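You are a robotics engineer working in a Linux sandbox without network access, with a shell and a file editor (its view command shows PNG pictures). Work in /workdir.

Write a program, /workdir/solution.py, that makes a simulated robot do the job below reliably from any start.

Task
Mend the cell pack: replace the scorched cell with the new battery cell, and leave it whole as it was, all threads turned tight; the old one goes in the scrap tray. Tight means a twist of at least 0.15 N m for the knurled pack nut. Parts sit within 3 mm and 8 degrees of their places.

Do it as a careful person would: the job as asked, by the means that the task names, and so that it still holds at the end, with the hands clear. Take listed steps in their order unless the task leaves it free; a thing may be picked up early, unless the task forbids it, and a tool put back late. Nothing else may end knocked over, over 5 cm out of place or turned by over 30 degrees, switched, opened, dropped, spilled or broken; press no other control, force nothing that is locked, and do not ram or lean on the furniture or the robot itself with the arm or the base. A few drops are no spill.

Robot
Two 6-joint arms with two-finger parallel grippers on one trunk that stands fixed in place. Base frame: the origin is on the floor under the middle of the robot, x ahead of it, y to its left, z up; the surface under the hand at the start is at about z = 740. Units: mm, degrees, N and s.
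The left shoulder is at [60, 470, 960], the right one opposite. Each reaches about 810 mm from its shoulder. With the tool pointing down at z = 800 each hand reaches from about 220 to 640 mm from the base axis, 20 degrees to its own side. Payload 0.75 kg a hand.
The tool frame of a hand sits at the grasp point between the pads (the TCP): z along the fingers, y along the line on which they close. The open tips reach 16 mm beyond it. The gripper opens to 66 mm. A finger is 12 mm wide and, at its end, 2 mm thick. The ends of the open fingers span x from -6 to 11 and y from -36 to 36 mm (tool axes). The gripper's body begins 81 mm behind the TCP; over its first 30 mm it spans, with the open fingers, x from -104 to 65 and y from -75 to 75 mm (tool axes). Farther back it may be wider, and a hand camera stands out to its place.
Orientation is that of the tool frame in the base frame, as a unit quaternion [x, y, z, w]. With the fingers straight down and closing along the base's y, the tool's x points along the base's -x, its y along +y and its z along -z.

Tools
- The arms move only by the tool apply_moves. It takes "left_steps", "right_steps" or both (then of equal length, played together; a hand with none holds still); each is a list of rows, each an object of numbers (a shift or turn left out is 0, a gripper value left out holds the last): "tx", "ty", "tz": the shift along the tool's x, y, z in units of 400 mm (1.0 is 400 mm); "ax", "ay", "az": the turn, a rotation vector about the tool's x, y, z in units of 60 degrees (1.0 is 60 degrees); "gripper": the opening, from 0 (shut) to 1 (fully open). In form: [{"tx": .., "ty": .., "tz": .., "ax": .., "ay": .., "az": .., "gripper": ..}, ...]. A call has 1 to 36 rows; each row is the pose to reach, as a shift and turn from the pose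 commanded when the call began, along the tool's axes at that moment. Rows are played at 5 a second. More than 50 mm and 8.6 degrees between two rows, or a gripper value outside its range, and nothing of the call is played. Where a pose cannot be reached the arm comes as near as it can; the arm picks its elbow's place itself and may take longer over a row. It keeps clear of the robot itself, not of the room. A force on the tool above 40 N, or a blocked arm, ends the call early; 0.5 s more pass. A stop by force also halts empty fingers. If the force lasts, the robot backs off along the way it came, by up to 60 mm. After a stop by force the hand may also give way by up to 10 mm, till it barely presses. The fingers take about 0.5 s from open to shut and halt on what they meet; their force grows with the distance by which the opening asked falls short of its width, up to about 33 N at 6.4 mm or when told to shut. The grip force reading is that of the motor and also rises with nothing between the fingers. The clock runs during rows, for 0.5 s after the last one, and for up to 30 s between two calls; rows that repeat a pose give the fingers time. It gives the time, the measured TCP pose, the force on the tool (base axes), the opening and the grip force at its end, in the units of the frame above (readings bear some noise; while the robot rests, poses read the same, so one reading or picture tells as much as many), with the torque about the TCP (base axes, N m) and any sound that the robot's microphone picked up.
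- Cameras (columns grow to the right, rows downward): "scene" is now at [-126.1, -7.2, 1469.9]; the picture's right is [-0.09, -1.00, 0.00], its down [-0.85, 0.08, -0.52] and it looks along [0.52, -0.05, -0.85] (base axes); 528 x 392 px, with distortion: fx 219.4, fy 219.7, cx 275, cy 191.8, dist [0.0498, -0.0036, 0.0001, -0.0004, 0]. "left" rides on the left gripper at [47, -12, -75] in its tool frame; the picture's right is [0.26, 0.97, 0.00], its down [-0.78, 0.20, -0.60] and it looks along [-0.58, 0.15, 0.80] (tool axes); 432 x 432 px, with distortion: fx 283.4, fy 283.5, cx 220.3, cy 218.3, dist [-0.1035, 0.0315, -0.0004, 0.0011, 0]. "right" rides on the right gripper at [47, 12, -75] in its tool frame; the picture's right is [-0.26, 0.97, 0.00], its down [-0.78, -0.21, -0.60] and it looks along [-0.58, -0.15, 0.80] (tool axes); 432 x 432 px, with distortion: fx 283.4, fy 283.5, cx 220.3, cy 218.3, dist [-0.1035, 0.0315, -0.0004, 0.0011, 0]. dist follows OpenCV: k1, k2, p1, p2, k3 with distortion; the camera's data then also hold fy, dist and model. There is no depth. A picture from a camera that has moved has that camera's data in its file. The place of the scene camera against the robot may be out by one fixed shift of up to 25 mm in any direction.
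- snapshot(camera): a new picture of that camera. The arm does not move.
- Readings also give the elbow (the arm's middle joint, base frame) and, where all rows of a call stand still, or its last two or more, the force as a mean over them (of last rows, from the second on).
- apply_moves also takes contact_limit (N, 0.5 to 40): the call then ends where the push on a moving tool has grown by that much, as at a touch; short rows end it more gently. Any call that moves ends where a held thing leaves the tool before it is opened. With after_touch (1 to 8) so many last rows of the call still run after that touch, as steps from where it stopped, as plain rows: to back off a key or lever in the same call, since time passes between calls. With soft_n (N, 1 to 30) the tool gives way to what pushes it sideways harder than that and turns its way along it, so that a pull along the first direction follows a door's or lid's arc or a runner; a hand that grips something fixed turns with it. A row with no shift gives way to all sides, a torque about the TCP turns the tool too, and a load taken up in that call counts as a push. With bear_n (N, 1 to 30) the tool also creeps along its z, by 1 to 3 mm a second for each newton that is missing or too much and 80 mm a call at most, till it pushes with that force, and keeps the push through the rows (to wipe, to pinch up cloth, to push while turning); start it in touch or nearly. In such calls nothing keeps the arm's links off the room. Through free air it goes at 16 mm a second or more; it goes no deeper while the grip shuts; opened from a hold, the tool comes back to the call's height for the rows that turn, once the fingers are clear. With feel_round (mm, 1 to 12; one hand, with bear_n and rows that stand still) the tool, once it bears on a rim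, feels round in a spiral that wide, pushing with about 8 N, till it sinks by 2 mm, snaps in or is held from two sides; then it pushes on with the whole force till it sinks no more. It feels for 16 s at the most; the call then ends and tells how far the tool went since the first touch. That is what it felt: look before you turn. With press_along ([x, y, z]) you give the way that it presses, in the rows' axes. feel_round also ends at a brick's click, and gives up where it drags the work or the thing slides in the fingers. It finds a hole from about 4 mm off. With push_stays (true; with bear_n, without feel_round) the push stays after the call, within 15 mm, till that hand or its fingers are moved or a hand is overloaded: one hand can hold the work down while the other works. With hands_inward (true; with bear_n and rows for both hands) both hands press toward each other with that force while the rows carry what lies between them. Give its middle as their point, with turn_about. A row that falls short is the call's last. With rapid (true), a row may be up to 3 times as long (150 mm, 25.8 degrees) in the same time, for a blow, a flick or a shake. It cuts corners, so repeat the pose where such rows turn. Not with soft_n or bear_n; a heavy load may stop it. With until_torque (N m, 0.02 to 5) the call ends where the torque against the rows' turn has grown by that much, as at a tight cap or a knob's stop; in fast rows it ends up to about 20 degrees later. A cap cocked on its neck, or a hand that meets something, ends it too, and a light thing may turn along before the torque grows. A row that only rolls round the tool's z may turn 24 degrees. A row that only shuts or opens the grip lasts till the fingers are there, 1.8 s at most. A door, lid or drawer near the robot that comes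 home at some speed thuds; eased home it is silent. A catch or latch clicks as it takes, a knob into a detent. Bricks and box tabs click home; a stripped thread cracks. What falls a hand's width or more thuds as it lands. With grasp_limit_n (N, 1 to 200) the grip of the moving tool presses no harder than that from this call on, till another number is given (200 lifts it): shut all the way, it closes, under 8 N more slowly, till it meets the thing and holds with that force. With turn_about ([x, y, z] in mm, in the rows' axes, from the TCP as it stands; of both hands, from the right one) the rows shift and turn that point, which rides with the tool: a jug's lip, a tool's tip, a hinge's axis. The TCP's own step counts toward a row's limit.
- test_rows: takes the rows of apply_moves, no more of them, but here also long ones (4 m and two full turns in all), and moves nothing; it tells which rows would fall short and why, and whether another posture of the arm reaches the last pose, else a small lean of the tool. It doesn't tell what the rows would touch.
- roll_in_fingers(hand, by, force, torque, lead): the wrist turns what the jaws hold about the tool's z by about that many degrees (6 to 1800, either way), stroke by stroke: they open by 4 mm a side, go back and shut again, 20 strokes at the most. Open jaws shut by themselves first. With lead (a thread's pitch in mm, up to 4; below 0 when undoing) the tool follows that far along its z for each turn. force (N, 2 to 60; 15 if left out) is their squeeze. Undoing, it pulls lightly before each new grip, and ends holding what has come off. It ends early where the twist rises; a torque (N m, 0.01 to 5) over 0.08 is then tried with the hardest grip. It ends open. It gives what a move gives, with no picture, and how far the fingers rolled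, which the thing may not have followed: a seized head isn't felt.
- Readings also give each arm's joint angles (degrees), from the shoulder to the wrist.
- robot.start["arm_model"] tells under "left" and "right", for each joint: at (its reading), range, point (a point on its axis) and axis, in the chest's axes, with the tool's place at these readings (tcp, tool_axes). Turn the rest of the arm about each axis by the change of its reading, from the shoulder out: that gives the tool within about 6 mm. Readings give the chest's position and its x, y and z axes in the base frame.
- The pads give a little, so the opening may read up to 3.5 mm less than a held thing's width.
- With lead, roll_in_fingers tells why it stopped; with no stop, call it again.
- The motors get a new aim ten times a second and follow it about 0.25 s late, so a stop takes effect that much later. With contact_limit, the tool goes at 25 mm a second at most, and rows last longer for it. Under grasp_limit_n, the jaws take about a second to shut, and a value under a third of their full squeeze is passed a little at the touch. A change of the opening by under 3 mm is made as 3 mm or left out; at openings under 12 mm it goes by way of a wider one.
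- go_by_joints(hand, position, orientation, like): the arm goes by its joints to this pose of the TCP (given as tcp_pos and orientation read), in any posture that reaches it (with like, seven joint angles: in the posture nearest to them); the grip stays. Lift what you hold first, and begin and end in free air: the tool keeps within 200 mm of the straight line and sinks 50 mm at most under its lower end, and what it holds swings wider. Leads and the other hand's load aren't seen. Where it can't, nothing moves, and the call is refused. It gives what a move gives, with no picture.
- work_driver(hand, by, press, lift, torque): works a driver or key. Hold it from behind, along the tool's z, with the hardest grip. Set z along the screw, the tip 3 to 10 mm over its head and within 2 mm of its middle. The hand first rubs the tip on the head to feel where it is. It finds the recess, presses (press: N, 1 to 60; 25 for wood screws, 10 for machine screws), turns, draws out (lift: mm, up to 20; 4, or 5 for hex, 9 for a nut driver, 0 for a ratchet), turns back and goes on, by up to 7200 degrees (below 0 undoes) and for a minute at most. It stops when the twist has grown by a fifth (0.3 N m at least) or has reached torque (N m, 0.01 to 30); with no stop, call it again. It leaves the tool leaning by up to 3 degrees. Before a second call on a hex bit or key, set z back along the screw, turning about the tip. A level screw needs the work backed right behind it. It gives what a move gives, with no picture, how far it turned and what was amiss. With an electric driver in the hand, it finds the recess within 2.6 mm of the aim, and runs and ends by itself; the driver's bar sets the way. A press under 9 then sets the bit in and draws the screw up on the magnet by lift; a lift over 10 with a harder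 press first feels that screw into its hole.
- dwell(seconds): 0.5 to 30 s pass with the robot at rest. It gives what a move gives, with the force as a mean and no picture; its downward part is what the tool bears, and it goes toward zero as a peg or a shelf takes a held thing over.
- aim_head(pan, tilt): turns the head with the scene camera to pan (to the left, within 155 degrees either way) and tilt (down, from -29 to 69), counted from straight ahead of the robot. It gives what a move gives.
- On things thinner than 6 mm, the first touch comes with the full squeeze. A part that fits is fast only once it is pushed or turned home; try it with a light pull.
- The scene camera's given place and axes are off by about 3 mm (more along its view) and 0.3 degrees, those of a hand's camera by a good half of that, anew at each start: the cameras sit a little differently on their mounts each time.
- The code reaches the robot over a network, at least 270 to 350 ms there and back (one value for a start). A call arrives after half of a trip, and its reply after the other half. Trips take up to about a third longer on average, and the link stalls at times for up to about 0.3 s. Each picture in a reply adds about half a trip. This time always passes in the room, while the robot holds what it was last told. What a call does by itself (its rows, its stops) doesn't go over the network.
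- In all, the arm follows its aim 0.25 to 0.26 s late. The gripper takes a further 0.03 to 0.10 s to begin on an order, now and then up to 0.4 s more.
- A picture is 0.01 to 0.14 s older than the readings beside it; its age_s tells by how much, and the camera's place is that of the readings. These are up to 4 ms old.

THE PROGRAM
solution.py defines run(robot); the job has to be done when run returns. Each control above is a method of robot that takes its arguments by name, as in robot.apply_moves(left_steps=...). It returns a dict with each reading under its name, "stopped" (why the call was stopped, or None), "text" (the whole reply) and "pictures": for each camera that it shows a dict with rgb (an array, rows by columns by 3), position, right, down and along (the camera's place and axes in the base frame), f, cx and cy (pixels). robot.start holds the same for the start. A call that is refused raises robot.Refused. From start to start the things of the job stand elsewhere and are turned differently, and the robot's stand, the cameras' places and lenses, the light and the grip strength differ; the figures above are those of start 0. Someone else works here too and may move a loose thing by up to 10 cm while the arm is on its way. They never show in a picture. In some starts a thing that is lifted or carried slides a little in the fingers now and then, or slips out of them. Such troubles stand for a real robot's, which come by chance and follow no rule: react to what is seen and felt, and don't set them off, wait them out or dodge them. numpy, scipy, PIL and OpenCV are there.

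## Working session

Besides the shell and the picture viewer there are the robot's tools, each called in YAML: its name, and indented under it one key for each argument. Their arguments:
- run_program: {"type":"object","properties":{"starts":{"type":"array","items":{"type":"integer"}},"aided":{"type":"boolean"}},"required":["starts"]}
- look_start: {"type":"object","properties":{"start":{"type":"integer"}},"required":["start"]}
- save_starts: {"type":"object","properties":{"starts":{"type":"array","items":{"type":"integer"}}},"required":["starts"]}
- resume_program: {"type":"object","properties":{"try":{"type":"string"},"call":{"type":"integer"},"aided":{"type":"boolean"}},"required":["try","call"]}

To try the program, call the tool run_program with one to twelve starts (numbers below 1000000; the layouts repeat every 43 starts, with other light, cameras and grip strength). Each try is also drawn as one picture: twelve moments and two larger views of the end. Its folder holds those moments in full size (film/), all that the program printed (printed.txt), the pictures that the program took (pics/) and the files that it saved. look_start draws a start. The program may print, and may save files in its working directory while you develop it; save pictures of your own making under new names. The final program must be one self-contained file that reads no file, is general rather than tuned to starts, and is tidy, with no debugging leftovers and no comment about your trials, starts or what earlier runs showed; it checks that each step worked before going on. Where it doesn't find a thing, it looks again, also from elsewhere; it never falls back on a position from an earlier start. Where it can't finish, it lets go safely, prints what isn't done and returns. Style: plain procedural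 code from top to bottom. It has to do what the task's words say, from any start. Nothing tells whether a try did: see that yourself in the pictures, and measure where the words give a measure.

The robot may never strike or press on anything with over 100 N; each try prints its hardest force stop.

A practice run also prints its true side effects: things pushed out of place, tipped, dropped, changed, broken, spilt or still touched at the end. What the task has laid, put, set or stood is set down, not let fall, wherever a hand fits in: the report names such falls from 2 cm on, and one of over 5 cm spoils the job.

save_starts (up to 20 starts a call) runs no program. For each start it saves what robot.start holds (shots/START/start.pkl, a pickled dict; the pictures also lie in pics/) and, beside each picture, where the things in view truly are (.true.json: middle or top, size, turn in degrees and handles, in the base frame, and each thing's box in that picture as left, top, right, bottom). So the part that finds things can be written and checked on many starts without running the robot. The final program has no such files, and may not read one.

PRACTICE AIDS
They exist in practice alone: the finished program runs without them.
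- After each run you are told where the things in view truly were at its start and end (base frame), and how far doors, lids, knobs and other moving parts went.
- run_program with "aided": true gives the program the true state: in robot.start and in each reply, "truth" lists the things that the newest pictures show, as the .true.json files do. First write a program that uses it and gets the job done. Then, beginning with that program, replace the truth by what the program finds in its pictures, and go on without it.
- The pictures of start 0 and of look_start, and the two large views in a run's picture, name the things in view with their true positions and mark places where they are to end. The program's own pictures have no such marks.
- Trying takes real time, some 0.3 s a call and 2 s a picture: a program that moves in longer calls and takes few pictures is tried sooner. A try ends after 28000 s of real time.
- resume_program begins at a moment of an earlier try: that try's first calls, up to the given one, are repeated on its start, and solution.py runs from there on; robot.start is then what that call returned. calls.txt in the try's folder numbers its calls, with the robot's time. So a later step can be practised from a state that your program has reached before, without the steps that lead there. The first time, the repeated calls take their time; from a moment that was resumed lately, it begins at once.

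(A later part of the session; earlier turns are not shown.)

```bash
cd /workdir && cat src/g_look.py
```

```text
# ---------------------------------------------------------------- looking

MOUNTS = {"left": shift(47, -12, -75) @ turn(-31.19, -23.95, 72.46),
          "right": shift(47, 12, -75) @ turn(-25.67, -33.37, 100.85)}


def look(hand):
    """A hand camera's picture, with the camera's true pose and what hides part of the view.

    The picture's data refine the tool's pose, and it shows how a load sits in the fingers.
    """
    arm = ARMS[hand]
    picture = classify(call("snapshot", camera=hand)["pictures"][hand])
    arm["seen"] = camera_pose(picture) @ inv(MOUNTS[hand])
    arm["bias"] = 0.5 * arm["bias"] + 0.5 * (arm["seen"][:3, 3] - reading(hand, "tcp_pos"))
    picture["q"] = angles(hand)
    picture["pose"] = tool(hand) @ arm["mount"]
    picture["hiding"] = [(finger_model(reading(hand, "width")), inv(arm["mount"]))]
    if arm["load"]:
        measure_load(hand, picture)
        picture["hiding"].append((model_of(arm["load"]), inv(arm["mount"]) @ arm["held"]))
    trace_picture(picture)
    return picture


def measure_load(hand, picture):
    """Refit the pose of a held thing, which can slide and pivot between the pads.

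    Right over the pack a cell mirrors its cup, and its foot can't be made out.
    """
    arm = ARMS[hand]
    name, pivot = arm["load"], GRIPS[arm["load"]]["height"]
    if name == "new" and "pack" in PLACES and norm(pose_error(tool(hand) @ arm["held"], PLACES["pack"])[:2]) < 32:
        return
    axes = frame(turn(z=heading(arm["held"][1, :3]) - 90)[:3, :3], [0, 0, pivot])
    fits = []
    for slide, searches in ((1, (10, 6, 4, 3, 3)), (4, (30, 20, 12, 8, 5, 3, 3))):
        fits += [fit(picture, solids, inv(arm["mount"]) @ arm["held"], picture["hiding"],
                     (2 * slide, 0.4, 1.5 * slide, 0.1, 3 * slide, 0.5), searches, axes) for solids in guises(name)]
        pose, share, count = max(fits, key=lambda result: result[1] ** 2 * result[2])
        trace("load", name, share, count, (arm["mount"] @ pose)[:3, 3], (arm["mount"] @ pose)[:2, 2] * 57.3)
        if share > 0.7:
            break
    if share > 0.45 and count > 15:
        arm["held"] = arm["mount"] @ pose


def match(picture, name, guess, turns, hiding, slack):
    """Fit a thing's model from a guess at several turns; give how well it fits, and its pose in the camera's frame."""
    flats, askew = name in ("pack", "top"), name in ("old", "new") and 5 < lean_of(guess) % 90 < 85
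    doubt = 10 if askew else slack if flats and (name == "top" or "top" in FITTED) else 0.06
    axes = frame(guess[:3, :3].T, [0, 0, CELL_H / 2 if askew else GRIPS[name]["height"]])
    found, least = [], 0.5 if stands(guess) and name != "top" and name not in STATE["fallen"] else 0.65
    for solids, angle in product(guises(name), turns if flats else [0]):
        pose, share, count = fit(picture, solids, inv(picture["pose"]) @ guess @ turn(z=angle), hiding,
                                 (30, 30, 4 if askew else 3 * doubt, doubt, doubt, 20), (16, 10, 6, 4, 3, 3), axes)
        middle, rise = middle_of(name, pose), underside(name, picture["pose"] @ pose) - underside(name, guess)
        level = -4 < rise < 12 if askew else abs(rise) < 10 * slack
        hidden = name != "pack" and norm(middle) > min(cast(hiding, unit(middle)[None])[0][0] + 15, 380)
        trace_if(share > 0.45, "fit", name, share, count, (picture["pose"] @ pose)[:3, 3], lean_of(picture["pose"] @ pose), level, hidden)
        if share > least and count > 20 and level and not hidden:
            found.append((share * count, share, pose))
    return next((f[1:] for f in found if f[0] >= 0.95 * max(f[0] for f in found)), (0.0, None))


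def recognise(picture, name, slack=1):
    """A thing's pose in the camera's frame: where it was, or else wherever and however the picture shows it.

    slack tells how much the camera's own pose is in doubt.
    """
    hiding = picture["hiding"]
    if name != "pack" and "pack" in PLACES:
        hiding = hiding + [(model_of("pack"), inv(picture["pose"]) @ PLACES["pack"])]
    kinds, best = ["open pack" if name == "pack" and "top" not in FITTED else name], (0.0, None)
    if name in PLACES:
        best = match(picture, name, PLACES[name], [0] if "open pack" in kinds else [0, 60], hiding, slack)
    kinds += [kind for kind in FALLEN if kind.endswith(name)]
    guesses = (spot @ FALLEN.get(kind, bearing(name, PLACES.get(name, np.eye(4)))) for kind in kinds
               for spot in spots(picture, kind, ground_seen(picture), (240, 240)) if plausible(kind, spot))
    while best[0] <= 0.8 * (name in STATE["fallen"]) and (guess := next(guesses, None)) is not None:
        found = match(picture, name, guess, sorted(range(-160, 181, 20), key=abs), hiding, slack)
        best = max(best, found, key=lambda result: result[0])
    return best[1]


def meet_level(picture, pixels, z):
    """Where the rays through pixels meet a level."""
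    place, ways = picture["pose"][:3, 3], rays(picture, pixels) @ picture["pose"][:3, :3].T
    return place + ways * (place[2] - z) / np.maximum(-ways[:, 2:], 0.3)


def ground_seen(picture):
    return meet_level(picture, [[picture["cx"], picture["cy"]]], TABLE_Z)[0, :2]


def plausible(kind, pose):
    """Whether a thing can be there: not on the leaflet, whose pictures look like it, nor inside the pack."""
    if kind != "leaflet" and "leaflet" in PLACES:
        x, y, _ = carry(inv(PLACES["leaflet"]), pose[:3, 3])
        if abs(x) < 215 and y > 0:
            return False
    if kind in ("pack", "open pack", "leaflet") or "pack" not in PLACES:
        return True
    gap = norm(pose[:2, 3] - PLACES["pack"][:2, 3])
    return gap < 35 if kind == "perched nut" else gap > (18 if kind.startswith(("leaning", "propped")) else 35)


def bearing(name, pose):
    """A thing's turn about the vertical; a round thing has none."""
    return turn(z=heading(pose[:3, 0]) * (name in ("pack", "top")))


def white_end(picture, cell):
    """Whether the upper end of a cell shows the white ring of a sound cell's plus pole, which is grey in the shade."""
    pixels = project(picture, carry(inv(picture["pose"]) @ cell, ring(5.5, CELL_H - 1.5, 12)))
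    trace("white", sample(picture["like"], pixels[None])[0].mean(0)[[WHITE, GREY]])
    return sample(picture["like"], pixels[None])[0].mean(0)[[WHITE, GREY]].sum() > 0.5 + 0.8 * max(cell[2, 2], 0)


def shows_boss(picture, nut):
    """Whether the nut's face has the step of its boss, which belongs underneath."""
    points = carry(inv(picture["pose"]) @ nut, [ring(r, NUT_H, 24) for r in np.arange(5, 10.6, 0.5)])
    light = sample(cv2.GaussianBlur(picture["image"], (0, 0), 0.7), project(picture, points)).mean(2)
    dip = np.percentile(1 - light.min(0) / light.max(0), 80)
    trace("boss", dip)
    return dip > 0.22


def sight(hand, name, picture=None):
    """Look at a thing and note where it is; tell whether it was seen."""
    picture = picture or look(hand)
    seen = recognise(picture, name)
    if seen is None:
        return False
    pose, height = picture["pose"] @ seen, GRIPS[name]["height"]
    if stands(pose):
        pose = shift(*carry(pose, [0, 0, height]) - [0, 0, height]) @ bearing(name, pose)
        if name == "nut" and name in STATE["fallen"] and shows_boss(picture, pose):
            pose = pose @ shift(z=NUT_H) @ turn(x=180)
        if name == "new" and name in STATE["fallen"] and not white_end(picture, pose):
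            pose = pose @ END_FOR_END
    PLACES[name] = pose
    return True


def ground_is(picture, material, place, radius):
    """How much of the ground about a place looks like a material, as far as it is in view."""
    seen = carry(inv(picture["pose"]), place + np.vstack([ring(r * radius, 0, 12) for r in (0.3, 0.65, 1)]))
    pixels = project(picture, seen)
    shown = (cast(picture["hiding"], unit(seen))[1] == BACK) & (abs(pixels - picture["cx"]) < picture["cx"]).all(1)
    return sample(picture["like"], pixels[None])[0, shown, material].mean() if shown.sum() > 3 else 1.0


def viewpoint(hand, point, distance, spin=0.0, least=0.0):
    """A free pose that shows a point between the open fingers, leaning outward as the reach demands."""
    radial = outward(hand, point)
    poses = [upright(point[:2], point[2], radial, lean) @ turn(z=-spin - more) @ shift(15, 0, -distance)
             for lean in np.arange(least, 56, 5) for more in (0, -30, 30, -60, 60, -90, 90)]
    points, boxes = obstacles(), hand_boxes(FULL_OPEN)
    return next((p for p in poses if reaches(hand, p) and room([p], boxes, points) > 15), None)


def overview():
    """The scene camera's picture."""
    picture = STATE["scene"] = classify(call("snapshot", camera="scene")["pictures"]["scene"])
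    picture.update(pose=shift(*STATE["scene shift"]) @ camera_pose(picture), hiding=[])
    trace_picture(picture)
    return picture


def survey():
    """Look over the table, and note what is new or has been moved."""
    picture = overview()
    wanted = {"leaflet": "leaflet" not in PLACES, "tray": True, "pack": "top" in FITTED,
              "new": "new" not in FITTED | STATE["fallen"]}
    for name in filter(wanted.get, wanted):
        found = [pose for pose in spots(picture, name) if plausible(name, pose)]
        stayed = name != "tray" and name in PLACES and any(norm(p[:2, 3] - PLACES[name][:2, 3]) < 15 for p in found)
        if found and not stayed:
            PLACES[name] = found[0]


def strays():
    """The places where the scene camera saw something small on the mat that is not accounted for."""
    picture = STATE["scene"]
    covered = (picture["like"][..., MAT] < 0.7).astype(np.uint8)
    small = cv2.morphologyEx(covered, cv2.MORPH_TOPHAT, cv2.getStructuringElement(cv2.MORPH_ELLIPSE, (31, 31)))
    known = [carry(pose, OUTLINES[name]) for name, pose in PLACES.items()] + [hand_points(home(h)) for h in HANDS]
    for points in known:
        hull = cv2.convexHull(np.rint(project(picture, carry(inv(picture["pose"]), points))).astype(np.int32))
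        cv2.polylines(cv2.fillConvexPoly(small, hull, 0), [hull], True, 0, 4)
    _, _, sizes, middles = cv2.connectedComponentsWithStats(cv2.erode(small, np.ones((2, 2), np.uint8)))
    places = meet_level(picture, middles, TABLE_Z + 15)[(sizes[:, 4] > 2) & (sizes[:, 4] < 900)]
    return [p for p in places if 185 < p[0] < 640 and abs(p[1]) < 480 and plausible("nut", shift(*p))]


def view(hand, point, distance):
    """Take a hand to where its camera shows a point; tell whether there is such a place."""
    pose = viewpoint(hand, point, distance)
    if pose is not None:
        make_way(hand)
        travel(hand, pose, FULL_OPEN)
    return pose is not None


def examine(name):
    """Take a close look at a thing on the table."""
    locate(name)
    middle = middle_of(name, PLACES[name])
    hand = next((hand for hand in nearest_hands(middle) if view(hand, middle, 100)), None)
    if hand is None:
        del PLACES[name]
        raise Setback(f"{TITLES[name]} is out of reach")
    must_see(hand, name)


def locate(name):
    """Look for a missing thing with the hand cameras: at what the scene camera saw, then all over the mat."""
    if name in PLACES:
        return
    last = np.r_[STATE["missed at"], TABLE_Z + 20]
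    mat = [p for p in grid([240, 400, 550], range(-375, 376, 150), last[2:]) if ground_is(STATE["scene"], MAT, p, 60) > 0.3]
    for places in (strays(), [last, PLACES["tray"][:3, 3]] + mat):
        for place in sorted(places, key=lambda p: norm(p - last)):
            if view(nearest_hands(place)[0], place, 170) and sight(nearest_hands(place)[0], name):
                return
    raise Setback(f"{TITLES[name]} is not to be seen")


# ---------------------------------------------------------------- calibration

def calibrate_mount(hand, picture):
    """Find where the camera sits on the hand from the outline of the open fingers."""
    lines = [(FINGER_ROOT[0], FINGER_TIP[0], np.linspace(0.05, 0.96, 25)),
             (FINGER_TIP[0], FINGER_TIP[1], np.linspace(0.15, 0.85, 10)),
             (FINGER_TIP[2], FINGER_ROOT[2], np.linspace(0.04, 0.7, 20))]
    points = np.array([a + (b - a) * t for a, b, steps in lines for t in steps]) + [0, reading(hand, "width") / 2, 0]
    ways = np.array([unit(b - a) for a, b, steps in lines for _ in steps])
    points, ways = np.vstack([points, points * [1, -1, 1]]), np.vstack([ways, ways * [-1, 1, -1]])

    def pixels_at(offset, where):
        return project(picture, carry(inv(shift(*offset) @ MOUNTS[hand]), where))

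    offset = np.zeros(3)
    for reach in (25, 16, 10, 6, 3):
        pixels = pixels_at(offset, points)
        way = unit(pixels_at(offset, points + 0.1 * ways) - pixels)
        normals = np.c_[way[:, 1], -way[:, 0]]
        away, clear = find_edges(picture, pixels, normals, np.full(len(way), BLACK), np.full(len(way), BACK), reach)
        found = pixels + away[:, None] * normals
        result = least_squares(lambda x: np.r_[((pixels_at(x, points) - found) * normals).sum(1) * clear, x / 2],
                               offset, loss="cauchy", f_scale=reach / 4)
        offset = result.x
    share = np.mean((clear > 0.5) & (abs(result.fun[:-3]) < 1))
    trace("mount", hand, offset, share)
    if share > 0.6:
        ARMS[hand]["mount"] = shift(*offset) @ MOUNTS[hand]
    return share > 0.6


def solve_offsets(hand, views):
    """Find the joints' offsets that make views of the standing pack agree.

    views holds pairs of joint readings and the pack's pose in the camera's frame.
    Gives the pack's pose, or None where the views disagree.
    """
    arm = ARMS[hand]
    first = forward(hand, views[0][0] + arm["offsets"])[0] @ arm["mount"] @ views[0][1]

    def pack_at(x):
        return shift(*first[:2, 3] + x[9:11], TABLE_Z) @ turn(z=heading(first[:3, 0]) + x[11])

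    def misses(x):
        mount = shift(*x[6:9]) @ arm["mount"]
        errors = [pose_error(forward(hand, q + x[:6])[0] @ mount @ seen @ shift(z=80), pack_at(x) @ shift(z=80))
                  for q, seen in views]
        return np.r_[np.ravel(errors) / 0.2, x / [0.4, 0.5, 0.5, 3, 3, 2, 0.3, 0.3, 0.3, 50, 50, 20]]

    result = least_squares(misses, np.r_[arm["offsets"], np.zeros(6)])
    worst = 0.2 * abs(result.fun[:-12]).max()
    trace("calibrate", hand, result.x, worst)
    if worst > 1.2:
        return None
    arm["offsets"], arm["mount"] = result.x[:6], shift(*result.x[6:9]) @ arm["mount"]
    return pack_at(result.x)


def calibrate_arm(hand):
    """Look at the pack from several sides to learn how the arm's readings err."""
    arm, views = ARMS[hand], []
    for distance, spin, least in ((130, 0, 5), (65, -60, 0), (60, 60, 0), (60, 0, 35), (60, 0, 0)):
        pose = viewpoint(hand, carry(PLACES["pack"], [0, 0, 81]), distance, spin, least)
        if pose is None:
            continue
        travel(hand, pose, FULL_OPEN)
        picture = look(hand)
        if not views:
            calibrate_mount(hand, picture)
        seen = recognise(picture, "pack", 5)
        if seen is None:
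            del PLACES["pack"]
            raise Setback("the pack is not where it was")
        views.append((picture["q"], seen))
        pack = solve_offsets(hand, views[1:] or views)
        require(pack is not None, "the views of the pack disagree")
        PLACES["pack"] = pack
    require(len(views) > 2, f"the {hand} hand can't get a view of the pack")
    arm["pack"] = PLACES["pack"][:3, 3]
    go_home(hand)


def join_frames(scene_pack):
    """Turn both arms' frames about their shoulders, and shift the scene camera's, to agree on the pack."""
    def pack_seen(hand, angle):
        return shoulder(hand) + carry(turn(z=angle), ARMS[hand]["pack"] - shoulder(hand))

    turns = least_squares(lambda a: np.r_[pack_seen("left", a[0]) - pack_seen("right", a[1]), a], [0, 0]).x
    trace("join", ARMS["right"]["pack"] - ARMS["left"]["pack"], turns)
    for hand, angle in zip(HANDS, turns):
        ARMS[hand]["offsets"][0] += angle * np.sign(ARMS[hand]["model"]["axis"][0][2])
    PLACES["pack"] = frame((turn(z=turns[1]) @ PLACES["pack"])[:3, :3], pack_seen("right", turns[1]))
    error = PLACES["pack"][:2, 3] - scene_pack[:2, 3]
    STATE["scene shift"] += error
    PLACES.update({name: shift(*error) @ pose for name, pose in PLACES.items() if name != "pack"})
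```

```bash
cd /workdir && cat src/h_handle.py; cat mock.py
```

```text
# ---------------------------------------------------------------- picking and placing

TILTS = (0, 15, 30, 45)     # how far the hand may lean to take a thing


def grasp_on(name, pose, facing, tilt=0.0):
    x, y, z = carry(pose, [0, 0, GRIPS[name]["height"]])
    return upright((x, y), max(z, TABLE_Z + 10.5) + abs(tilt) / 20, facing, tilt) @ shift(-GRIPS[name]["aside"], 0, -TIP / 2)


def roomiest(hand, poses, boxes, points, least=6.0):
    """Of the poses that the hand can get to, the one with the most room and the least turn of the wrist."""
    best, most = None, -np.inf
    for pose in poses:
        if lowest(pose, boxes)[2:9].min() > 2 and reaches(hand, pose):
            free = room([pose, pose @ shift(z=-25)], boxes, points)
            worth = min(free, 30) - abs(wrap(facing_of(pose) - outward(hand, pose[:3, 3]))) / 40
            worth -= abs(wrap(facing_of(pose) - facing_of(ARMS[hand]["aim"]))) / 30
            if free > least and worth > most:
                best, most = pose, worth
    return best


def placing(hand, name, held, places):
    """The tool's pose to put a held thing at the first of some places that allows it.

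    The thing goes on its foot, or on its side where the hand can't lean that far.
    """
    boxes, points = hand_boxes(GRIPS[name]["opening"], name, held), obstacles(name)
    tilt, rest = heading([-held[2, 2], -held[0, 2]]), np.eye(4)
    if not -48 < tilt < GRIPS[name]["lean"]:
        short = tilt - np.clip(tilt - np.sign(tilt) * (70 if name == "top" else 90), -40, GRIPS[name]["lean"])
        rest = turn(*held[1, :3] * short)
        rest = shift(*-middle_of(name, rest)[:2], -underside(name, rest)) @ rest
    for place in places:
        turns = [0] if name == "pack" else range(0, 360, 20)
        pose = roomiest(hand, [place @ turn(z=a) @ rest @ inv(held) for a in turns], boxes, points)
        if pose is not None:
            return pose
    return None


def free_places(name, hands, near):
    """Bare places on the mat that some hands reach from above, the nearest first.

    What stays there while the pack is held keeps out of the holding hand's way.
    """
    places = grid(range(240, 600, 20), range(-420, 421, 20), [TABLE_Z])
    for hand in hands:
        places = places[abs(norm(places[:, :2] - shoulder(hand)[:2], axis=1) - 430) < 135]
    taken = np.vstack([obstacles(*[arm["load"] for arm in ARMS.values()]), *STATE["blocked"]])
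    gaps = cKDTree(taken[:, :2]).query(places[:, :2])[0]
    if "nut" in FITTED or name in ("nut", "old"):
        gaps = np.minimum(gaps, cKDTree(STATE["reserved"][:, :2]).query(places[:, :2])[0] - 20)
    order = np.argsort(norm(places[:, :2] - near[:2], axis=1) + 8 * np.maximum(70 - gaps, 0))
    bare = (p for p in places[order[gaps[order] > 40]] if ground_is(STATE["scene"], MAT, p, 45) > 0.8)
    return [shift(*p) for p in islice(bare, 25)]


def plan_grasp(name, hands, suits, tilts, avoid=DECK):
    """A hand and a grasp on a loose thing that suit what is to follow, at the first tilt that has one.

    A fallen cell may also be taken farther down than at its plus end.
    """
    pose, slides = PLACES[name], [0]
    facings = heading(pose[:3, 0]) + np.arange(30, 390, 60 if name in ("pack", "top") else 15)
    if 14 < lean_of(pose) < 166 and name != "top":
        facings, slides = heading(pose[:3, 2]) + np.array([0, 180]), [0] if name == "nut" else [0, 23, 42]
    boxes = hand_boxes(GRIPS[name]["opening"], gap=GRIPS[name]["width"])
    points = np.vstack([avoid, obstacles(name, "pack" if pose[2, 3] > TABLE_Z + TOP_Z else name)])
    for least, slide, tilt, hand in product([6, 0][:len(tilts)], slides, tilts, hands):
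        grasps = [grasp_on(name, pose @ shift(z=-slide), facing, tilt) for facing in facings]
        for _ in range(len(grasps) if len(grasps) <= 6 else 1):
            grasp = roomiest(hand, grasps, boxes, points, least)
            if grasp is not None and suits(hand, inv(grasp) @ pose):
                return hand, grasp
            grasps = [g for g in grasps if g is not grasp]
    return None, None


def must_see(hand, name):
    """Note where a thing stands, looking again from farther back if it is not in view; give the picture."""
    for back in (0, 70):
        if back:
            move(hand, within_reach(hand, tool(hand) @ shift(15, 0, -back)))
        picture = look(hand)
        if sight(hand, name, picture):
            return picture
    STATE["missed at"] = PLACES.pop(name)[:2, 3]
    raise Setback(f"{TITLES[name]} is not where it was")


def take(hand, name, pose, grasp, lift):
    """Close the fingers on a thing that has just been seen, and lift it."""
    arm = ARMS[hand]
    settle(hand, grasp @ shift(z=-26), 1.5)
    require(approach(hand, grasp) < 4, f"the fingers met something beside {TITLES[name]}")
    width = grip(hand, 0)
    require(abs(width + 1.5 - GRIPS[name]["width"]) < 3, f"the fingers missed {TITLES[name]}")
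    held = inv(tool(hand)) @ pose
    pinched = carry(held, [0, 0, GRIPS[name]["height"]])
    arm["load"], arm["held"] = name, shift(y=-pinched[1]) @ held
    trace("TAKE", hand, name, width, pinched)
    require(back_off(hand, lift, max(TIP, held[2, 3])), f"{TITLES[name]} doesn't lift")
    FITTED.discard(name)
    PLACES.pop(name, None)


def fetch(name, hands, suits, tilts=TILTS):
    """Pick up a loose thing, following it if it has been moved; give the hand that has it."""
    for _ in range(4):
        locate(name)
        hand, grasp = plan_grasp(name, hands, suits, tilts)
        require(hand, f"no hand can get at {TITLES[name]}")
        planned = PLACES[name]
        make_way(hand)
        travel(hand, grasp @ shift(z=-50), GRIPS[name]["opening"])
        must_see(hand, name)
        error = pose_error(PLACES[name], planned)
        if norm(error) < 10:
            before, now = middle_of(name, planned), middle_of(name, PLACES[name])
            take(hand, name, PLACES[name], shift(*now) @ turn(z=error[5]) @ shift(*-before) @ grasp, 6)
            return hand
    raise Setback(f"{TITLES[name]} doesn't stay in place")


def let_go(hand):
    grip(hand, GRIPS[ARMS[hand]["load"]]["opening"])
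    back_off(hand, 24)
    move(hand, within_reach(hand, tool(hand) @ shift(z=-22)))


def set_down(hand, places, ground=MAT):
    """Stand the load at one of some places, and open the fingers once the ground bears it."""
    arm = ARMS[hand]
    name = arm["load"]
    goal = placing(hand, name, arm["held"], places)
    require(goal is not None, f"there is no place for {TITLES[name]}")
    place = goal @ arm["held"]
    travel(hand, shift(z=22 if ground == MAT else 55) @ goal)
    picture = look(hand)
    if name != "pack" and ground_is(picture, ground, place[:3, 3], GRIPS[name]["width"] / 2 + 12) < 0.6:
        STATE["blocked"].append(place[:3, 3])
        raise Setback(f"the place for {TITLES[name]} has changed")
    goal = place @ inv(arm["held"])
    settle(hand, shift(z=18) @ goal, 5, 8)
    require(lower(hand, goal[2, 3]) < 8, f"{TITLES[name]} met something on its way down")
    trace("DOWN", hand, name, pose_error(tool(hand) @ arm["held"], place))
    PLACES[name] = shift(*place[:3, 3]) @ bearing(name, place) if stands(place) else place
    let_go(hand)


def park(hand, near=None):
    """Stand the load on the mat near a place, or near where it is, and see that it stays."""
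    name = ARMS[hand]["load"]
    set_down(hand, free_places(name, [hand], tool(hand)[:3, 3] if near is None else near))
    must_see(hand, name)


def bring(name, places, ground=MAT):
    """Move a loose thing to one of some places; give the hand that did it."""
    hand = fetch(name, nearest_hands(places[0][:3, 3]), lambda hand, held: placing(hand, name, held, places) is not None)
    set_down(hand, places, ground)
    return hand


def stage(name, hand):
    """Move a loose thing to where a hand can take it from above."""
    places = free_places(name, HANDS, PLACES[name][:3, 3])[:8] + free_places(name, [hand], PLACES[name][:3, 3])
    require(places, "the mat has no free place")
    must_see(bring(name, sorted(places, key=lambda p: norm(p[:3, 3] - PLACES[name][:3, 3]))), name)




# ---------------------------------------------------------------- fallen things

def find_plus_end():
    """Look at an end of the lying new cell to tell which way round it lies."""
    boxes = hand_boxes(FULL_OPEN)
    for hand in nearest_hands(PLACES["new"][:3, 3]):
        poses = [upright(carry(cell, [0, 0, CELL_H])[:2] - back * toward(facing), TABLE_Z + back + 20, facing)
                 for cell in (PLACES["new"], PLACES["new"] @ END_FOR_END) if cell[2, 2] > -0.2 for back in (50, 110)
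                 for facing in heading(cell[:3, 2]) + np.array([150, 180, 210])]
        pose = roomiest(hand, poses, boxes, obstacles())
        if pose is not None:
            make_way(hand)
            travel(hand, pose, FULL_OPEN)
            picture = must_see(hand, "new")
            near = min(PLACES["new"], PLACES["new"] @ END_FOR_END, key=lambda cell: cell[:3, 2] @ picture["pose"][:3, 2])
            PLACES["new"] = near if white_end(picture, near) else near @ END_FOR_END
            return
    raise Setback("the ends of the new cell can't be seen")


def stand_up(name):
    """Bring a thing that has fallen back onto its foot on the mat, by a quarter turn at a time."""
    for _ in range(5):
        examine(name)
        hands = nearest_hands(PLACES[name][:3, 3])
        lean, height = lean_of(PLACES[name]), PLACES[name][2, 3] - TABLE_Z
        trace("FALLEN", name, lean, PLACES[name][:3, 3])
        if stands(PLACES[name]) and height < 20:
            STATE["fallen"].discard(name)
            return
        if name == "new":
            find_plus_end()
        places = {hand: free_places(name, [hand], PLACES[name][:3, 3]) for hand in HANDS}

        def rights(hand, held):
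            pose = placing(hand, name, held, places[hand])
            return pose is not None and lean_of(pose @ held) < max(5, lean - (100 if name == "top" else 75))

        tilts = (0, 45, -30, -40, 50, -20)
        if plan_grasp(name, hands, rights, tilts)[0]:
            hand = fetch(name, hands, rights, tilts)
        else:
            hand = fetch(name, hands, lambda *_: True)
        set_down(hand, places[hand])
    raise Setback(f"{TITLES[name]} doesn't stand up")
"""kinematic stand-in for the robot: finds dead ends of the planning"""
exec(open('/workdir/dev.py').read())
import traceback
LOG=[]; TRUE={}; W={}; M={}
def trace(*a):
    if a[0] in('SETBACK',): LOG.append(str(a[1]))
    if a[0]=='TAKE': M['takes'].append(a[1][0]+':'+a[2])
def trace_step(k): M['step']=k
def trace_picture(p): pass
def print(*a,_p=print,**k):
    if k.pop('force',0): _p(*a,flush=True)
    elif str(a[0]).startswith('not done'): LOG.append('NOT DONE')
def read_pose(h): return ARMS[h].get('aim',rpose(STATE['reply'],h))
tool=read_pose
def joints(h): return np.array(posture(h,ARMS[h]['aim']))
def reading(h,n): return W[h] if n=='width' else np.zeros(3)
def pushing(h): return 10*(h==STATE['holder'])
def calibrate_mount(*a): return True
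def check(h,pose):
    a=ARMS[h]; b=hand_boxes(W[h],a['load'],a['held'],W[h]*(not a['load']))
    pts={n:carry(p,OUTLINES[n]) for n,p in TRUE.items() if n!=a['load'] and n!=M.get('near')}; pts['deck']=DECK; pts['hand']=hand_points(tool(other_than(h)))
    for n,p in pts.items():
        if n=='pack' and (norm(pose[:2,3]-TRUE['pack'][:2,3])<50 or h==STATE['holder']): continue
        if n in GRIPS and norm(carry(inv(pose),carry(TRUE[n],[0,0,GRIPS[n]['height']]))[:2])<8: continue
        r=room([pose],b,p)
        if r<M['room'][0]: M['room']=(round(r),n,M['step'],h,[f.name for f in traceback.extract_stack()][-5:-2])
def play(h,aims,opening=None,**o):
    if opening is not None and opening>0: W[h]=min(opening,66)
    for aim in aims:
        if norm(wrist_of(aim)-shoulder(h))>606: LOG.append('reach'); return dict(arrived=False,stopped=None)
        ARMS[h]['aim']=aim; check(h,aim)
    return dict(arrived=True,stopped=None)
def move(h,goal,opening=None,step=30.): return play(h,[within_reach(h,a,REACH+7) for a in line(h,ARMS[h]['aim'],goal,20)],opening)['arrived']
def swing(h,goal): ARMS[h]['aim']=goal
def settle(h,goal,*a,**k): move(h,goal); require(norm(lack(h,goal))<3,'cannot settle')
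def approach(h,goal,*a,**k): move(h,goal); return norm(lack(h,goal))
def lower(h,z,*a): move(h,shift(z=z-tool(h)[2,3])@tool(h)); return 0
def back_off(h,d,*a): return play(h,[tool(h)@shift(z=-d-2)])['arrived']
def grip(h,opening):
    a=ARMS[h]
    if opening>0:
        if a['load'] and a['load'] not in FITTED: TRUE[a['load']]=tool(h)@a['held']
        elif a['load']: TRUE.pop(a['load'],None)
        a['load']=None; W[h]=min(opening,66)
    return W[h]
_req=require
def require(c,t):
    if 'missed' not in t: _req(c,t)
def look(h):
    a=ARMS[h]; return dict(pose=tool(h)@a['mount'],f=283,fy=283,cx=218,cy=218,hiding=[(finger_model(GRIPS[a['load']]['width'] if a['load'] else W[h]),inv(a['mount']))])
def free(n,p):
    o=np.vstack([carry(q,OUTLINES[k]) for k,q in TRUE.items() if k!=n]+([hand_points(tool(STATE['holder']))] if STATE.get('holder') else [])); me=carry(p,OUTLINES[n])
    inside=n!='tray' and 'tray' in TRUE and (abs(carry(inv(TRUE['tray']),p[:3,3])[:2])<[70,55]).all()
    behind='leaflet' in TRUE and n!='leaflet' and carry(inv(TRUE['leaflet']),p[:3,3])[1]>0
    return cKDTree(o[:,:2]).query(me[:,:2])[0].min()>22 and me[:,0].min()>205 and p[0,3]<540 and not inside and not behind
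def sight(h,n,picture=None):
    if n in M['movable'] and not ARMS[h]['load'] and RNG.random()<.3 and not (n=='pack' and STATE['holder']==other_than(h)):
        for _ in range(30):
            p=shift(*RNG.uniform(30,100)*toward(RNG.uniform(0,360)))@TRUE[n]
            if free(n,p): TRUE[n]=p; M['movable']=[]; M['takes'].append(f'<{n}@{M["step"]} {p[:2,3].astype(int)}>'); break
    p=look(h); m=carry(inv(p['pose'])@TRUE[n],OUTLINES[n]); u=project(p,m)
    vis=((abs(u-218)<215).all(1)&(cast(p['hiding'],unit(m))[1]==BACK)).mean()
    if vis>(.15 if n=='pack' else .6): PLACES[n]=TRUE[n]; return True
    return False
def ground_is(p,mat,place,r):
    if p!='scene': return 1
    P=place+np.vstack([ring(k*r,0,12) for k in(.3,.65,1)])
    return ((P[:,0]>222)&~(abs(carry(inv(TRUE['tray']),P)[:,:2])<[75,60]).all(1)&~((abs(carry(inv(TRUE['leaflet']),P)[:,:2]-[0,150])<[217,150]).all(1) if 'leaflet' in TRUE else np.zeros(36,bool))).mean()
def strays(): return [TRUE[n][:3,3]+[0,0,15] for n in TRUE if n not in PLACES]
def survey():
    STATE['scene']='scene'
    PLACES.update({n:TRUE[n] for n in TRUE if n in('leaflet','tray') or n=='pack' and 'top' in FITTED or n=='new' and 'new' not in FITTED})
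def get_bearings():
    survey()
    for h in HANDS: go_home(h)
    for h in HANDS:
        n=0
        for d,s,l in ((130,0,5),(65,-60,0),(60,60,0),(60,0,35),(60,0,0)):
            v=viewpoint(h,carry(PLACES['pack'],[0,0,81]),d,s,l)
            if v is not None: travel(h,v,66); n+=1
        require(n>2,'views'); go_home(h)
def inspect_pack(h):
    require(view(h,carry(PLACES['pack'],[0,0,TOP_Z]),75),'no view of pack'); must_see(h,'pack')
def top_gap(h): return 0
def fit(p,s,pose,*a): return pose,1,100
def nut_lifts(h): return M['step']==1 and back_off(h,5)
THREAD=2.1
def screw_down(h,a,b): regrip_nut(h,b); roll(h,b-a); return .3
STEPS[0]=(get_bearings,STEPS[0][1])
class R:
    class Refused(Exception): pass
def one(s):
    global RNG; RNG=np.random.default_rng(s); LOG.clear(); TRUE.clear(); W.update(left=66,right=66); M.clear(); STATE.clear()
    M.update(takes=[],room=(40,),movable=[] if s<1000 else [['new'],['nut'],['top'],['old'],['pack']][s//40%5])
    r=R(); r.start=pickle.load(open(f'/workdir/shots/{s%40}/start.pkl','rb')); L=layout(s%40)
    for k in ('leaflet','tray','pack','new'):
        if k not in L: continue
        c,y=L[k]
        if k=='leaflet': c=c-100*toward(y+90)
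        TRUE[k]=shift(*c,740)@turn(z=y-90*(k=='pack'))
    if s>=40:
        for k in ('tray','pack','new'):
            for _ in range(30):
                p=shift(*RNG.normal(0,20,2))@TRUE[k]@turn(z=RNG.normal(0,20))
                if free(k,p) and (k!='pack' or p[0,3]<445): TRUE[k]=p; break
    TRUE['new']=shift(*TRUE['new'][:3,3]); p0=TRUE['pack']
    try: run(r)
    except Exception: LOG.append('CRASH '+traceback.format_exc()[-300:])
    return s,p0[:2,3].astype(int).tolist(),' '.join(M['takes']),M['room'],sorted(set(LOG))
if __name__=='__main__':
    from multiprocessing import Pool
    S=eval(sys.argv[1]); n=0; k=0
    for r in Pool(2).imap(one,S):
        n+='NOT DONE' in r[4]; k+=r[2].count(':')
        if len(S)<6 or 'NOT DONE' in r[4] or r[3][0]<1 or any('is not where' not in x for x in r[4]): print(*r[:3],r[3] if r[3][0]<1 or len(S)<6 else '',r[4],force=1)
    print('failed',n,'of',len(S),'takes',k/len(S),force=1)
```

```bash
cd /workdir && sed -n 1,300p src/i_task.py
```

```text
# ---------------------------------------------------------------- holding the pack

def above_pack(pack, limit=REACH - 8):
    """The hands that can work on the pack from straight above, the nearer first."""
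    xy = pack[:2, 3]
    return sorted((hand for hand in HANDS if reaches(hand, upright(xy, TABLE_Z + 130, outward(hand, xy)), limit=limit)),
                  key=lambda hand: norm(xy - shoulder(hand)[:2]))


def side_grasp(pack, way, back=0.0, up=0.0, tilt=78.0):
    """The holding hand, pointing along a heading, on two flats of the top or on its way there."""
    middle = carry(pack, [0, 0, GRIPS["pack"]["height"]])
    return upright(middle[:2] - (5 + back) * toward(way), middle[2] + up, way, tilt) @ shift(-3, 0, -TIP)


def stroke_range(hand, pack, way):
    """The widest run of facings through which a hand can turn the nut while the other holds the pack."""
    boxes, points = hand_boxes(GRIPS["nut"]["opening"]), obstacles("pack", "nut", "old", "new")
    best, run = [0], []
    for facing in outward(hand, pack[:3, 3]) + np.arange(-160, 161, 10):
        free = abs(wrap(facing - way)) < 125 and room([grasp_on("nut", pack @ shift(z=NUT_Z), facing)], boxes, points) > 15
        run = run + [facing] if free else []
        best = max(best, run, key=len)
    half = min((best[-1] - best[0]) / 2, 80)
    return np.mean(best) - half, np.mean(best) + half


def plan_hold(pack, limit, least=0):
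    """The best way for one hand to hold the pack from the side while the other turns the nut."""
    plans, boxes = [], hand_boxes(FULL_OPEN)
    for worker in above_pack(pack, limit):
        holder = other_than(worker)
        for way in heading(pack[:3, 0]) + np.arange(30, 390, 60):
            poses = [side_grasp(pack, way), side_grasp(pack, way, 25, 14), side_grasp(pack, way, 50, 70)]
            if not all(reaches(holder, pose, True) for pose in poses):
                continue
            wrists = np.array([posture(holder, pose)[3:5] for pose in poses])
            free = room(poses, boxes, obstacles("pack", "nut", "old", "new"))
            if abs(wrists[:, 1]).max() > 100 or free < least:
                continue
            first, last = stroke_range(worker, pack, way)
            in_way = [name for name in ("new", "old", "nut") if name in PLACES
                      and room(poses, boxes, carry(PLACES[name], OUTLINES[name])) < 18]
            cost = (2 * max(0, 15 - free) + 8 * len(in_way) + (160 - last + first) / 5
                    + max(0, norm(pack[:2, 3] - shoulder(worker)[:2]) - 520) / 12)
            if last - first >= 60:
                plans.append(dict(cost=cost, worker=worker, holder=holder, way=way, stroke=(first, last),
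                                  in_way=in_way, pack=pack))
    return min(plans, key=lambda plan: plan["cost"], default=None)


def arrange_pack():
    """Where the hands can't both get at the whole pack, shift it a little."""
    pack, options = PLACES["pack"], []
    for radius, angle in ((0, 0), (0, 12), (18, 0), (18, 12), (32, 0), (32, 18), (70, 0), (110, 30)):
        for offset in np.unique(ring(radius, 0), axis=0):
            for spin in {angle, -angle}:
                place = shift(*offset) @ pack @ turn(z=spin)
                gap = norm(obstacles("pack")[:, :2] - place[:2, 3], axis=1).min()
                plan = plan_hold(place, REACH - 8 - 4 * (radius > 0)) if gap > 50 or radius == 0 else None
                if plan:
                    options.append((plan["cost"] + 6 * (radius + angle > 0) + radius / 6 + angle / 6, place, radius + angle))
        if options and min(option[0] for option in options) < 18 + radius:
            break
    require(options, "the hands can't both get at the pack")
    _, place, change = min(options, key=lambda option: option[0])
    trace("ARRANGE", pose_error(place, pack))
    if change:
        STATE.setdefault("pack's place", pack)
        must_see(bring("pack", [place]), "pack")


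def put_pack_back():
    """Undo a large shift of the pack, which looks alike from three sides."""
    locate("pack")
    place = STATE.get("pack's place", PLACES["pack"])
    place = place @ turn(z=120 * round(pose_error(PLACES["pack"], place)[5] / 120))
    error = pose_error(place, PLACES["pack"])
    if norm(error[:2]) > 42 or abs(error[5]) > 24:
        must_see(bring("pack", [place]), "pack")


def prepare_hold():
    """Plan the hold, and clear loose things out of the holding hand's way."""
    locate("pack")
    if {"nut", "old"} <= FITTED:
        arrange_pack()
    plan = plan_hold(PLACES["pack"], REACH - 8) or plan_hold(PLACES["pack"], REACH + 2, -8)
    require(plan, "the hands can't both get at the pack")
    trace("PLAN", plan["cost"], plan["worker"], plan["way"], *plan["stroke"], plan["in_way"])
    STATE["reserved"] = hand_points(side_grasp(PLACES["pack"], plan["way"]))
    for name in plan["in_way"]:
        stage(name, plan["worker"])
    return plan


def hold_pack(plan):
    """Take the top by two flats from the side, and press the pack lightly onto the mat."""
    hand, planned = plan["holder"], plan["pack"]
    for each in HANDS:
        go_home(each)
    grip(hand, FULL_OPEN)
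    swing(hand, side_grasp(planned, plan["way"], 50, 70))
    STATE["holder"] = hand
    move(hand, side_grasp(planned, plan["way"], 50, 30, 62))
    require(sight(hand, "pack") and norm(pose_error(PLACES["pack"], planned)) < 15, "the pack is not where it was")
    trace("SIDE", pose_error(PLACES["pack"], planned), joints(hand))
    settle(hand, side_grasp(PLACES["pack"], plan["way"], 25, 14), 2, 4)
    settle(hand, side_grasp(PLACES["pack"], plan["way"]), 1, 2)
    require(abs(grip(hand, 0) + 1.5 - GRIPS["pack"]["width"]) < 3, "the holding hand missed the pack's top")
    for _ in range(8):
        play(hand, [shift(z=-3) @ ARMS[hand]["aim"]])
        trace("press", lack(hand, side_grasp(PLACES["pack"], plan["way"])), reading(hand, "wrist_force"))
        if pushing(hand) > TOUCH - 1:
            break


def release_pack():
    hand = STATE["holder"]
    if hand:
        go_home(other_than(hand))
        grip(hand, FULL_OPEN)
        back_off(hand, 20)
        move(hand, shift(*-25 * toward(facing_of(tool(hand))), TABLE_Z + 155 - tool(hand)[2, 3]) @ tool(hand))
        swing(hand, home(hand))
        STATE["holder"] = None


# ---------------------------------------------------------------- the nut

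PITCH = 0.8
THREAD = 6.0        # turns from where the nut meets the top to the rod's tip
TIGHT = 0.15
WRIST_FRICTION = 0.04


def regrip_nut(hand, facing):
    """Open, roll the wrist back, and take the nut again on the rod's axis."""
    grip(hand, GRIPS["nut"]["opening"])
    roll(hand, wrap(facing_of(tool(hand)) - facing), 23)
    picture = look(hand)
    seen, share, _ = fit(picture, model_of("pack"), inv(picture["pose"]) @ PLACES["pack"], picture["hiding"],
                         (5, 5, 3, 1, 1, 3), (10, 6, 4, 3, 3), shift(z=NUT_Z))
    require(share > 0.45, "the pack has shifted in the holding hand")
    PLACES["pack"] = picture["pose"] @ seen
    trace("regrip", share, PLACES["pack"][:3, 3], lean_of(PLACES["pack"]), heading(PLACES["pack"][:3, 0]))
    rise = np.clip(PITCH * STATE["turns"], -0.5, 4.5)
    settle(hand, grasp_on("nut", PLACES["pack"] @ shift(z=NUT_Z + rise - 1), facing), 0.8, 1.5)
    require(abs(grip(hand, 0) + 1.2 - GRIPS["nut"]["width"]) < 2.5, "the fingers missed the nut")


def nut_lifts(hand):
    """Pull lightly on the nut; tell whether it came away, and ease off again if it didn't."""
    aim = ARMS[hand]["aim"]

    def height():
        return tool(hand)[2, 3] - tool(STATE["holder"])[2, 3]

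    start = height()
    withdraw(hand, 7)
    for _ in range(10):
        trace("pull", height() - start, reading(hand, "wrist_force"), tool(STATE["holder"])[2, 3])
        if height() - start > 5:
            return True
        if pushing(hand) < -TOUCH - 1:
            break
        play(hand, [shift(z=3.5) @ ARMS[hand]["aim"]])
    play(hand, [aim, aim])
    return False


def twist(hand):
    """The torque with which the hand tightens, less the friction of its wrist."""
    return reading(hand, "moment")[2] - WRIST_FRICTION


def reach_for_nut(hand, facing):
    travel(hand, grasp_on("nut", PLACES["pack"] @ shift(z=NUT_Z + 45), facing), GRIPS["nut"]["opening"])
    must_see(hand, "pack")
    settle(hand, grasp_on("nut", PLACES["pack"] @ shift(z=NUT_Z + 24), facing), 1.5)
    approach(hand, grasp_on("nut", PLACES["pack"] @ shift(z=NUT_Z + 1), facing), 1.5)


def unscrew(hand, first, last):
    """Undo the nut stroke by stroke until it lifts off, and stand it on the mat."""
    while STATE["turns"] < 16:
        regrip_nut(hand, first)
        roll(hand, first - last)
        trace("UNDO", STATE["turns"], twist(hand), pushing(hand), reading(hand, "width"))
        held = inv(tool(hand)) @ PLACES["pack"] @ shift(z=ROD_Z - 1.5)
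        STATE["turns"] += (last - first) / 360
        if STATE["turns"] > THREAD - 2 and nut_lifts(hand):
            ARMS[hand].update(load="nut", held=shift(y=-held[1, 3]) @ held)
            FITTED.discard("nut")
            back_off(hand, 8)
            move(hand, within_reach(hand, shift(z=20) @ tool(hand)))
            park(hand)
            return
    raise Setback("the nut doesn't come off")


def take_off_nut():
    if "nut" in FITTED:
        plan = prepare_hold()
        hold_pack(plan)
        reach_for_nut(plan["worker"], plan["stroke"][0])
        unscrew(plan["worker"], *plan["stroke"])
        release_pack()


def strain(hand, target):
    """Turn on in short steps, by no more than the pads may slip; tell whether the nut bore a twist."""
    for _ in range(8):
        play(hand, [ARMS[hand]["aim"] @ turn(z=5)] * 4)
        trace("strain", twist(hand), twist(STATE["holder"]), reading(hand, "width"))
        if twist(hand) >= target:
            return True
    return False


def screw_down(hand, first, last):
    """Run the nut down stroke by stroke, and tighten it twice over; give the twist that it bore last."""
    margins, goes, stiff = [1.5, 1.8, 1.7, 1.5, 1.3, 1.2, 1.1], 0, False
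    while STATE["turns"] > -THREAD and goes < len(margins):
        regrip_nut(hand, last)
        if not stiff:
            stiff = roll(hand, last - first, 12, until_torque=TIGHT)["stopped"] or twist(hand) > 1.3 * TIGHT
        elif STATE["turns"] > 2:
            stiff = strain(hand, 1.5 * TIGHT)
            if stiff:
                unscrew(hand, first, last)
                raise Setback("the nut jammed on its way down")
        elif strain(hand, margins[goes] * TIGHT) and goes:
            return twist(hand)
        else:
            goes += 1
        STATE["turns"] -= abs(wrap(last - facing_of(tool(hand)))) / 360
        trace("SCREW", STATE["turns"], goes, twist(hand), twist(STATE["holder"]), pushing(hand), reading(hand, "width"))
    raise Setback("the nut is not tight")


def put_on_nut():
    plan = prepare_hold()
    hand, (first, last) = plan["worker"], plan["stroke"]
    if "nut" not in FITTED:
        have_ready("nut", [hand], hand_points(side_grasp(plan["pack"], plan["way"]), FULL_OPEN + 12))
    hold_pack(plan)
    if "nut" in FITTED:
        reach_for_nut(hand, last)
    else:
        fetch("nut", [hand], lambda *_: True, [0])
        start_nut(hand, last, last - first)
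    print(f"the nut bears a twist of {screw_down(hand, first, last):.2f} N m")
    clear_hands()


def start_nut(hand, facing, span):
    """Set the nut on the rod's tip and turn it until the thread holds it."""
    for miss in MISSES:
        seat = aim_at_pack(hand, shift(z=ROD_Z), facing, [(0, 38)])
        goal = seat @ shift(*miss)
        settle(hand, shift(z=16) @ goal, 1.5, depth=ARMS[hand]["held"][2, 3])
        approach(hand, shift(z=3) @ goal, 0.6, ARMS[hand]["held"][2, 3])
        left = lower(hand, goal[2, 3])
        roll(hand, span, 12, until_torque=0.17)
        trace("START", left, lack(hand, goal), pushing(hand), twist(hand))
        if not nut_lifts(hand):
            FITTED.add("nut")
            STATE["turns"] = THREAD - span / 360
            return
    raise Setback("the nut doesn't catch the thread")


# ---------------------------------------------------------------- the top and the cells

MISSES = [(0, 0), (0, 0), (1.8, 0), (-1.8, 0), (0, 1.8), (0, -1.8), (3.5, 0), (-3.5, 0)]   # aims, try by try


def seated(pack, seat, held, facing=None):
    """The tool's pose with a held part in its seat; a round part may be turned to suit a facing."""
    pose = pack @ seat @ inv(held)
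    return pose if facing is None else pack @ seat @ turn(z=facing - facing_of(pose)) @ inv(held)


def aim_at_pack(hand, seat, facing, standoffs):
    """Look at the pack and the load from a standoff (aside, above); give the tool's pose with the load in its seat."""
    for _ in range(3):
        planned = PLACES["pack"]
        travel(hand, freest(hand, [seated(planned, seat, ARMS[hand]["held"], facing) @ shift(x, 0, -z) for x, z in standoffs]))
        must_see(hand, "pack")
        require(abs(pose_error(PLACES["pack"], planned)[5]) < 25, "the pack has been turned")
        goal = seated(PLACES["pack"], seat, ARMS[hand]["held"], facing)
        require(reaches(hand, goal), "the pack is out of the hand's reach")
        require(lean_of(goal) > 170, f"{TITLES[ARMS[hand]['load']]} has pivoted in the fingers")
        if norm(pose_error(PLACES["pack"], planned)) < 8:
            return goal
    raise Setback("the pack doesn't stay in place")


def insert(hand, seat, facing, standoffs, entry):
```

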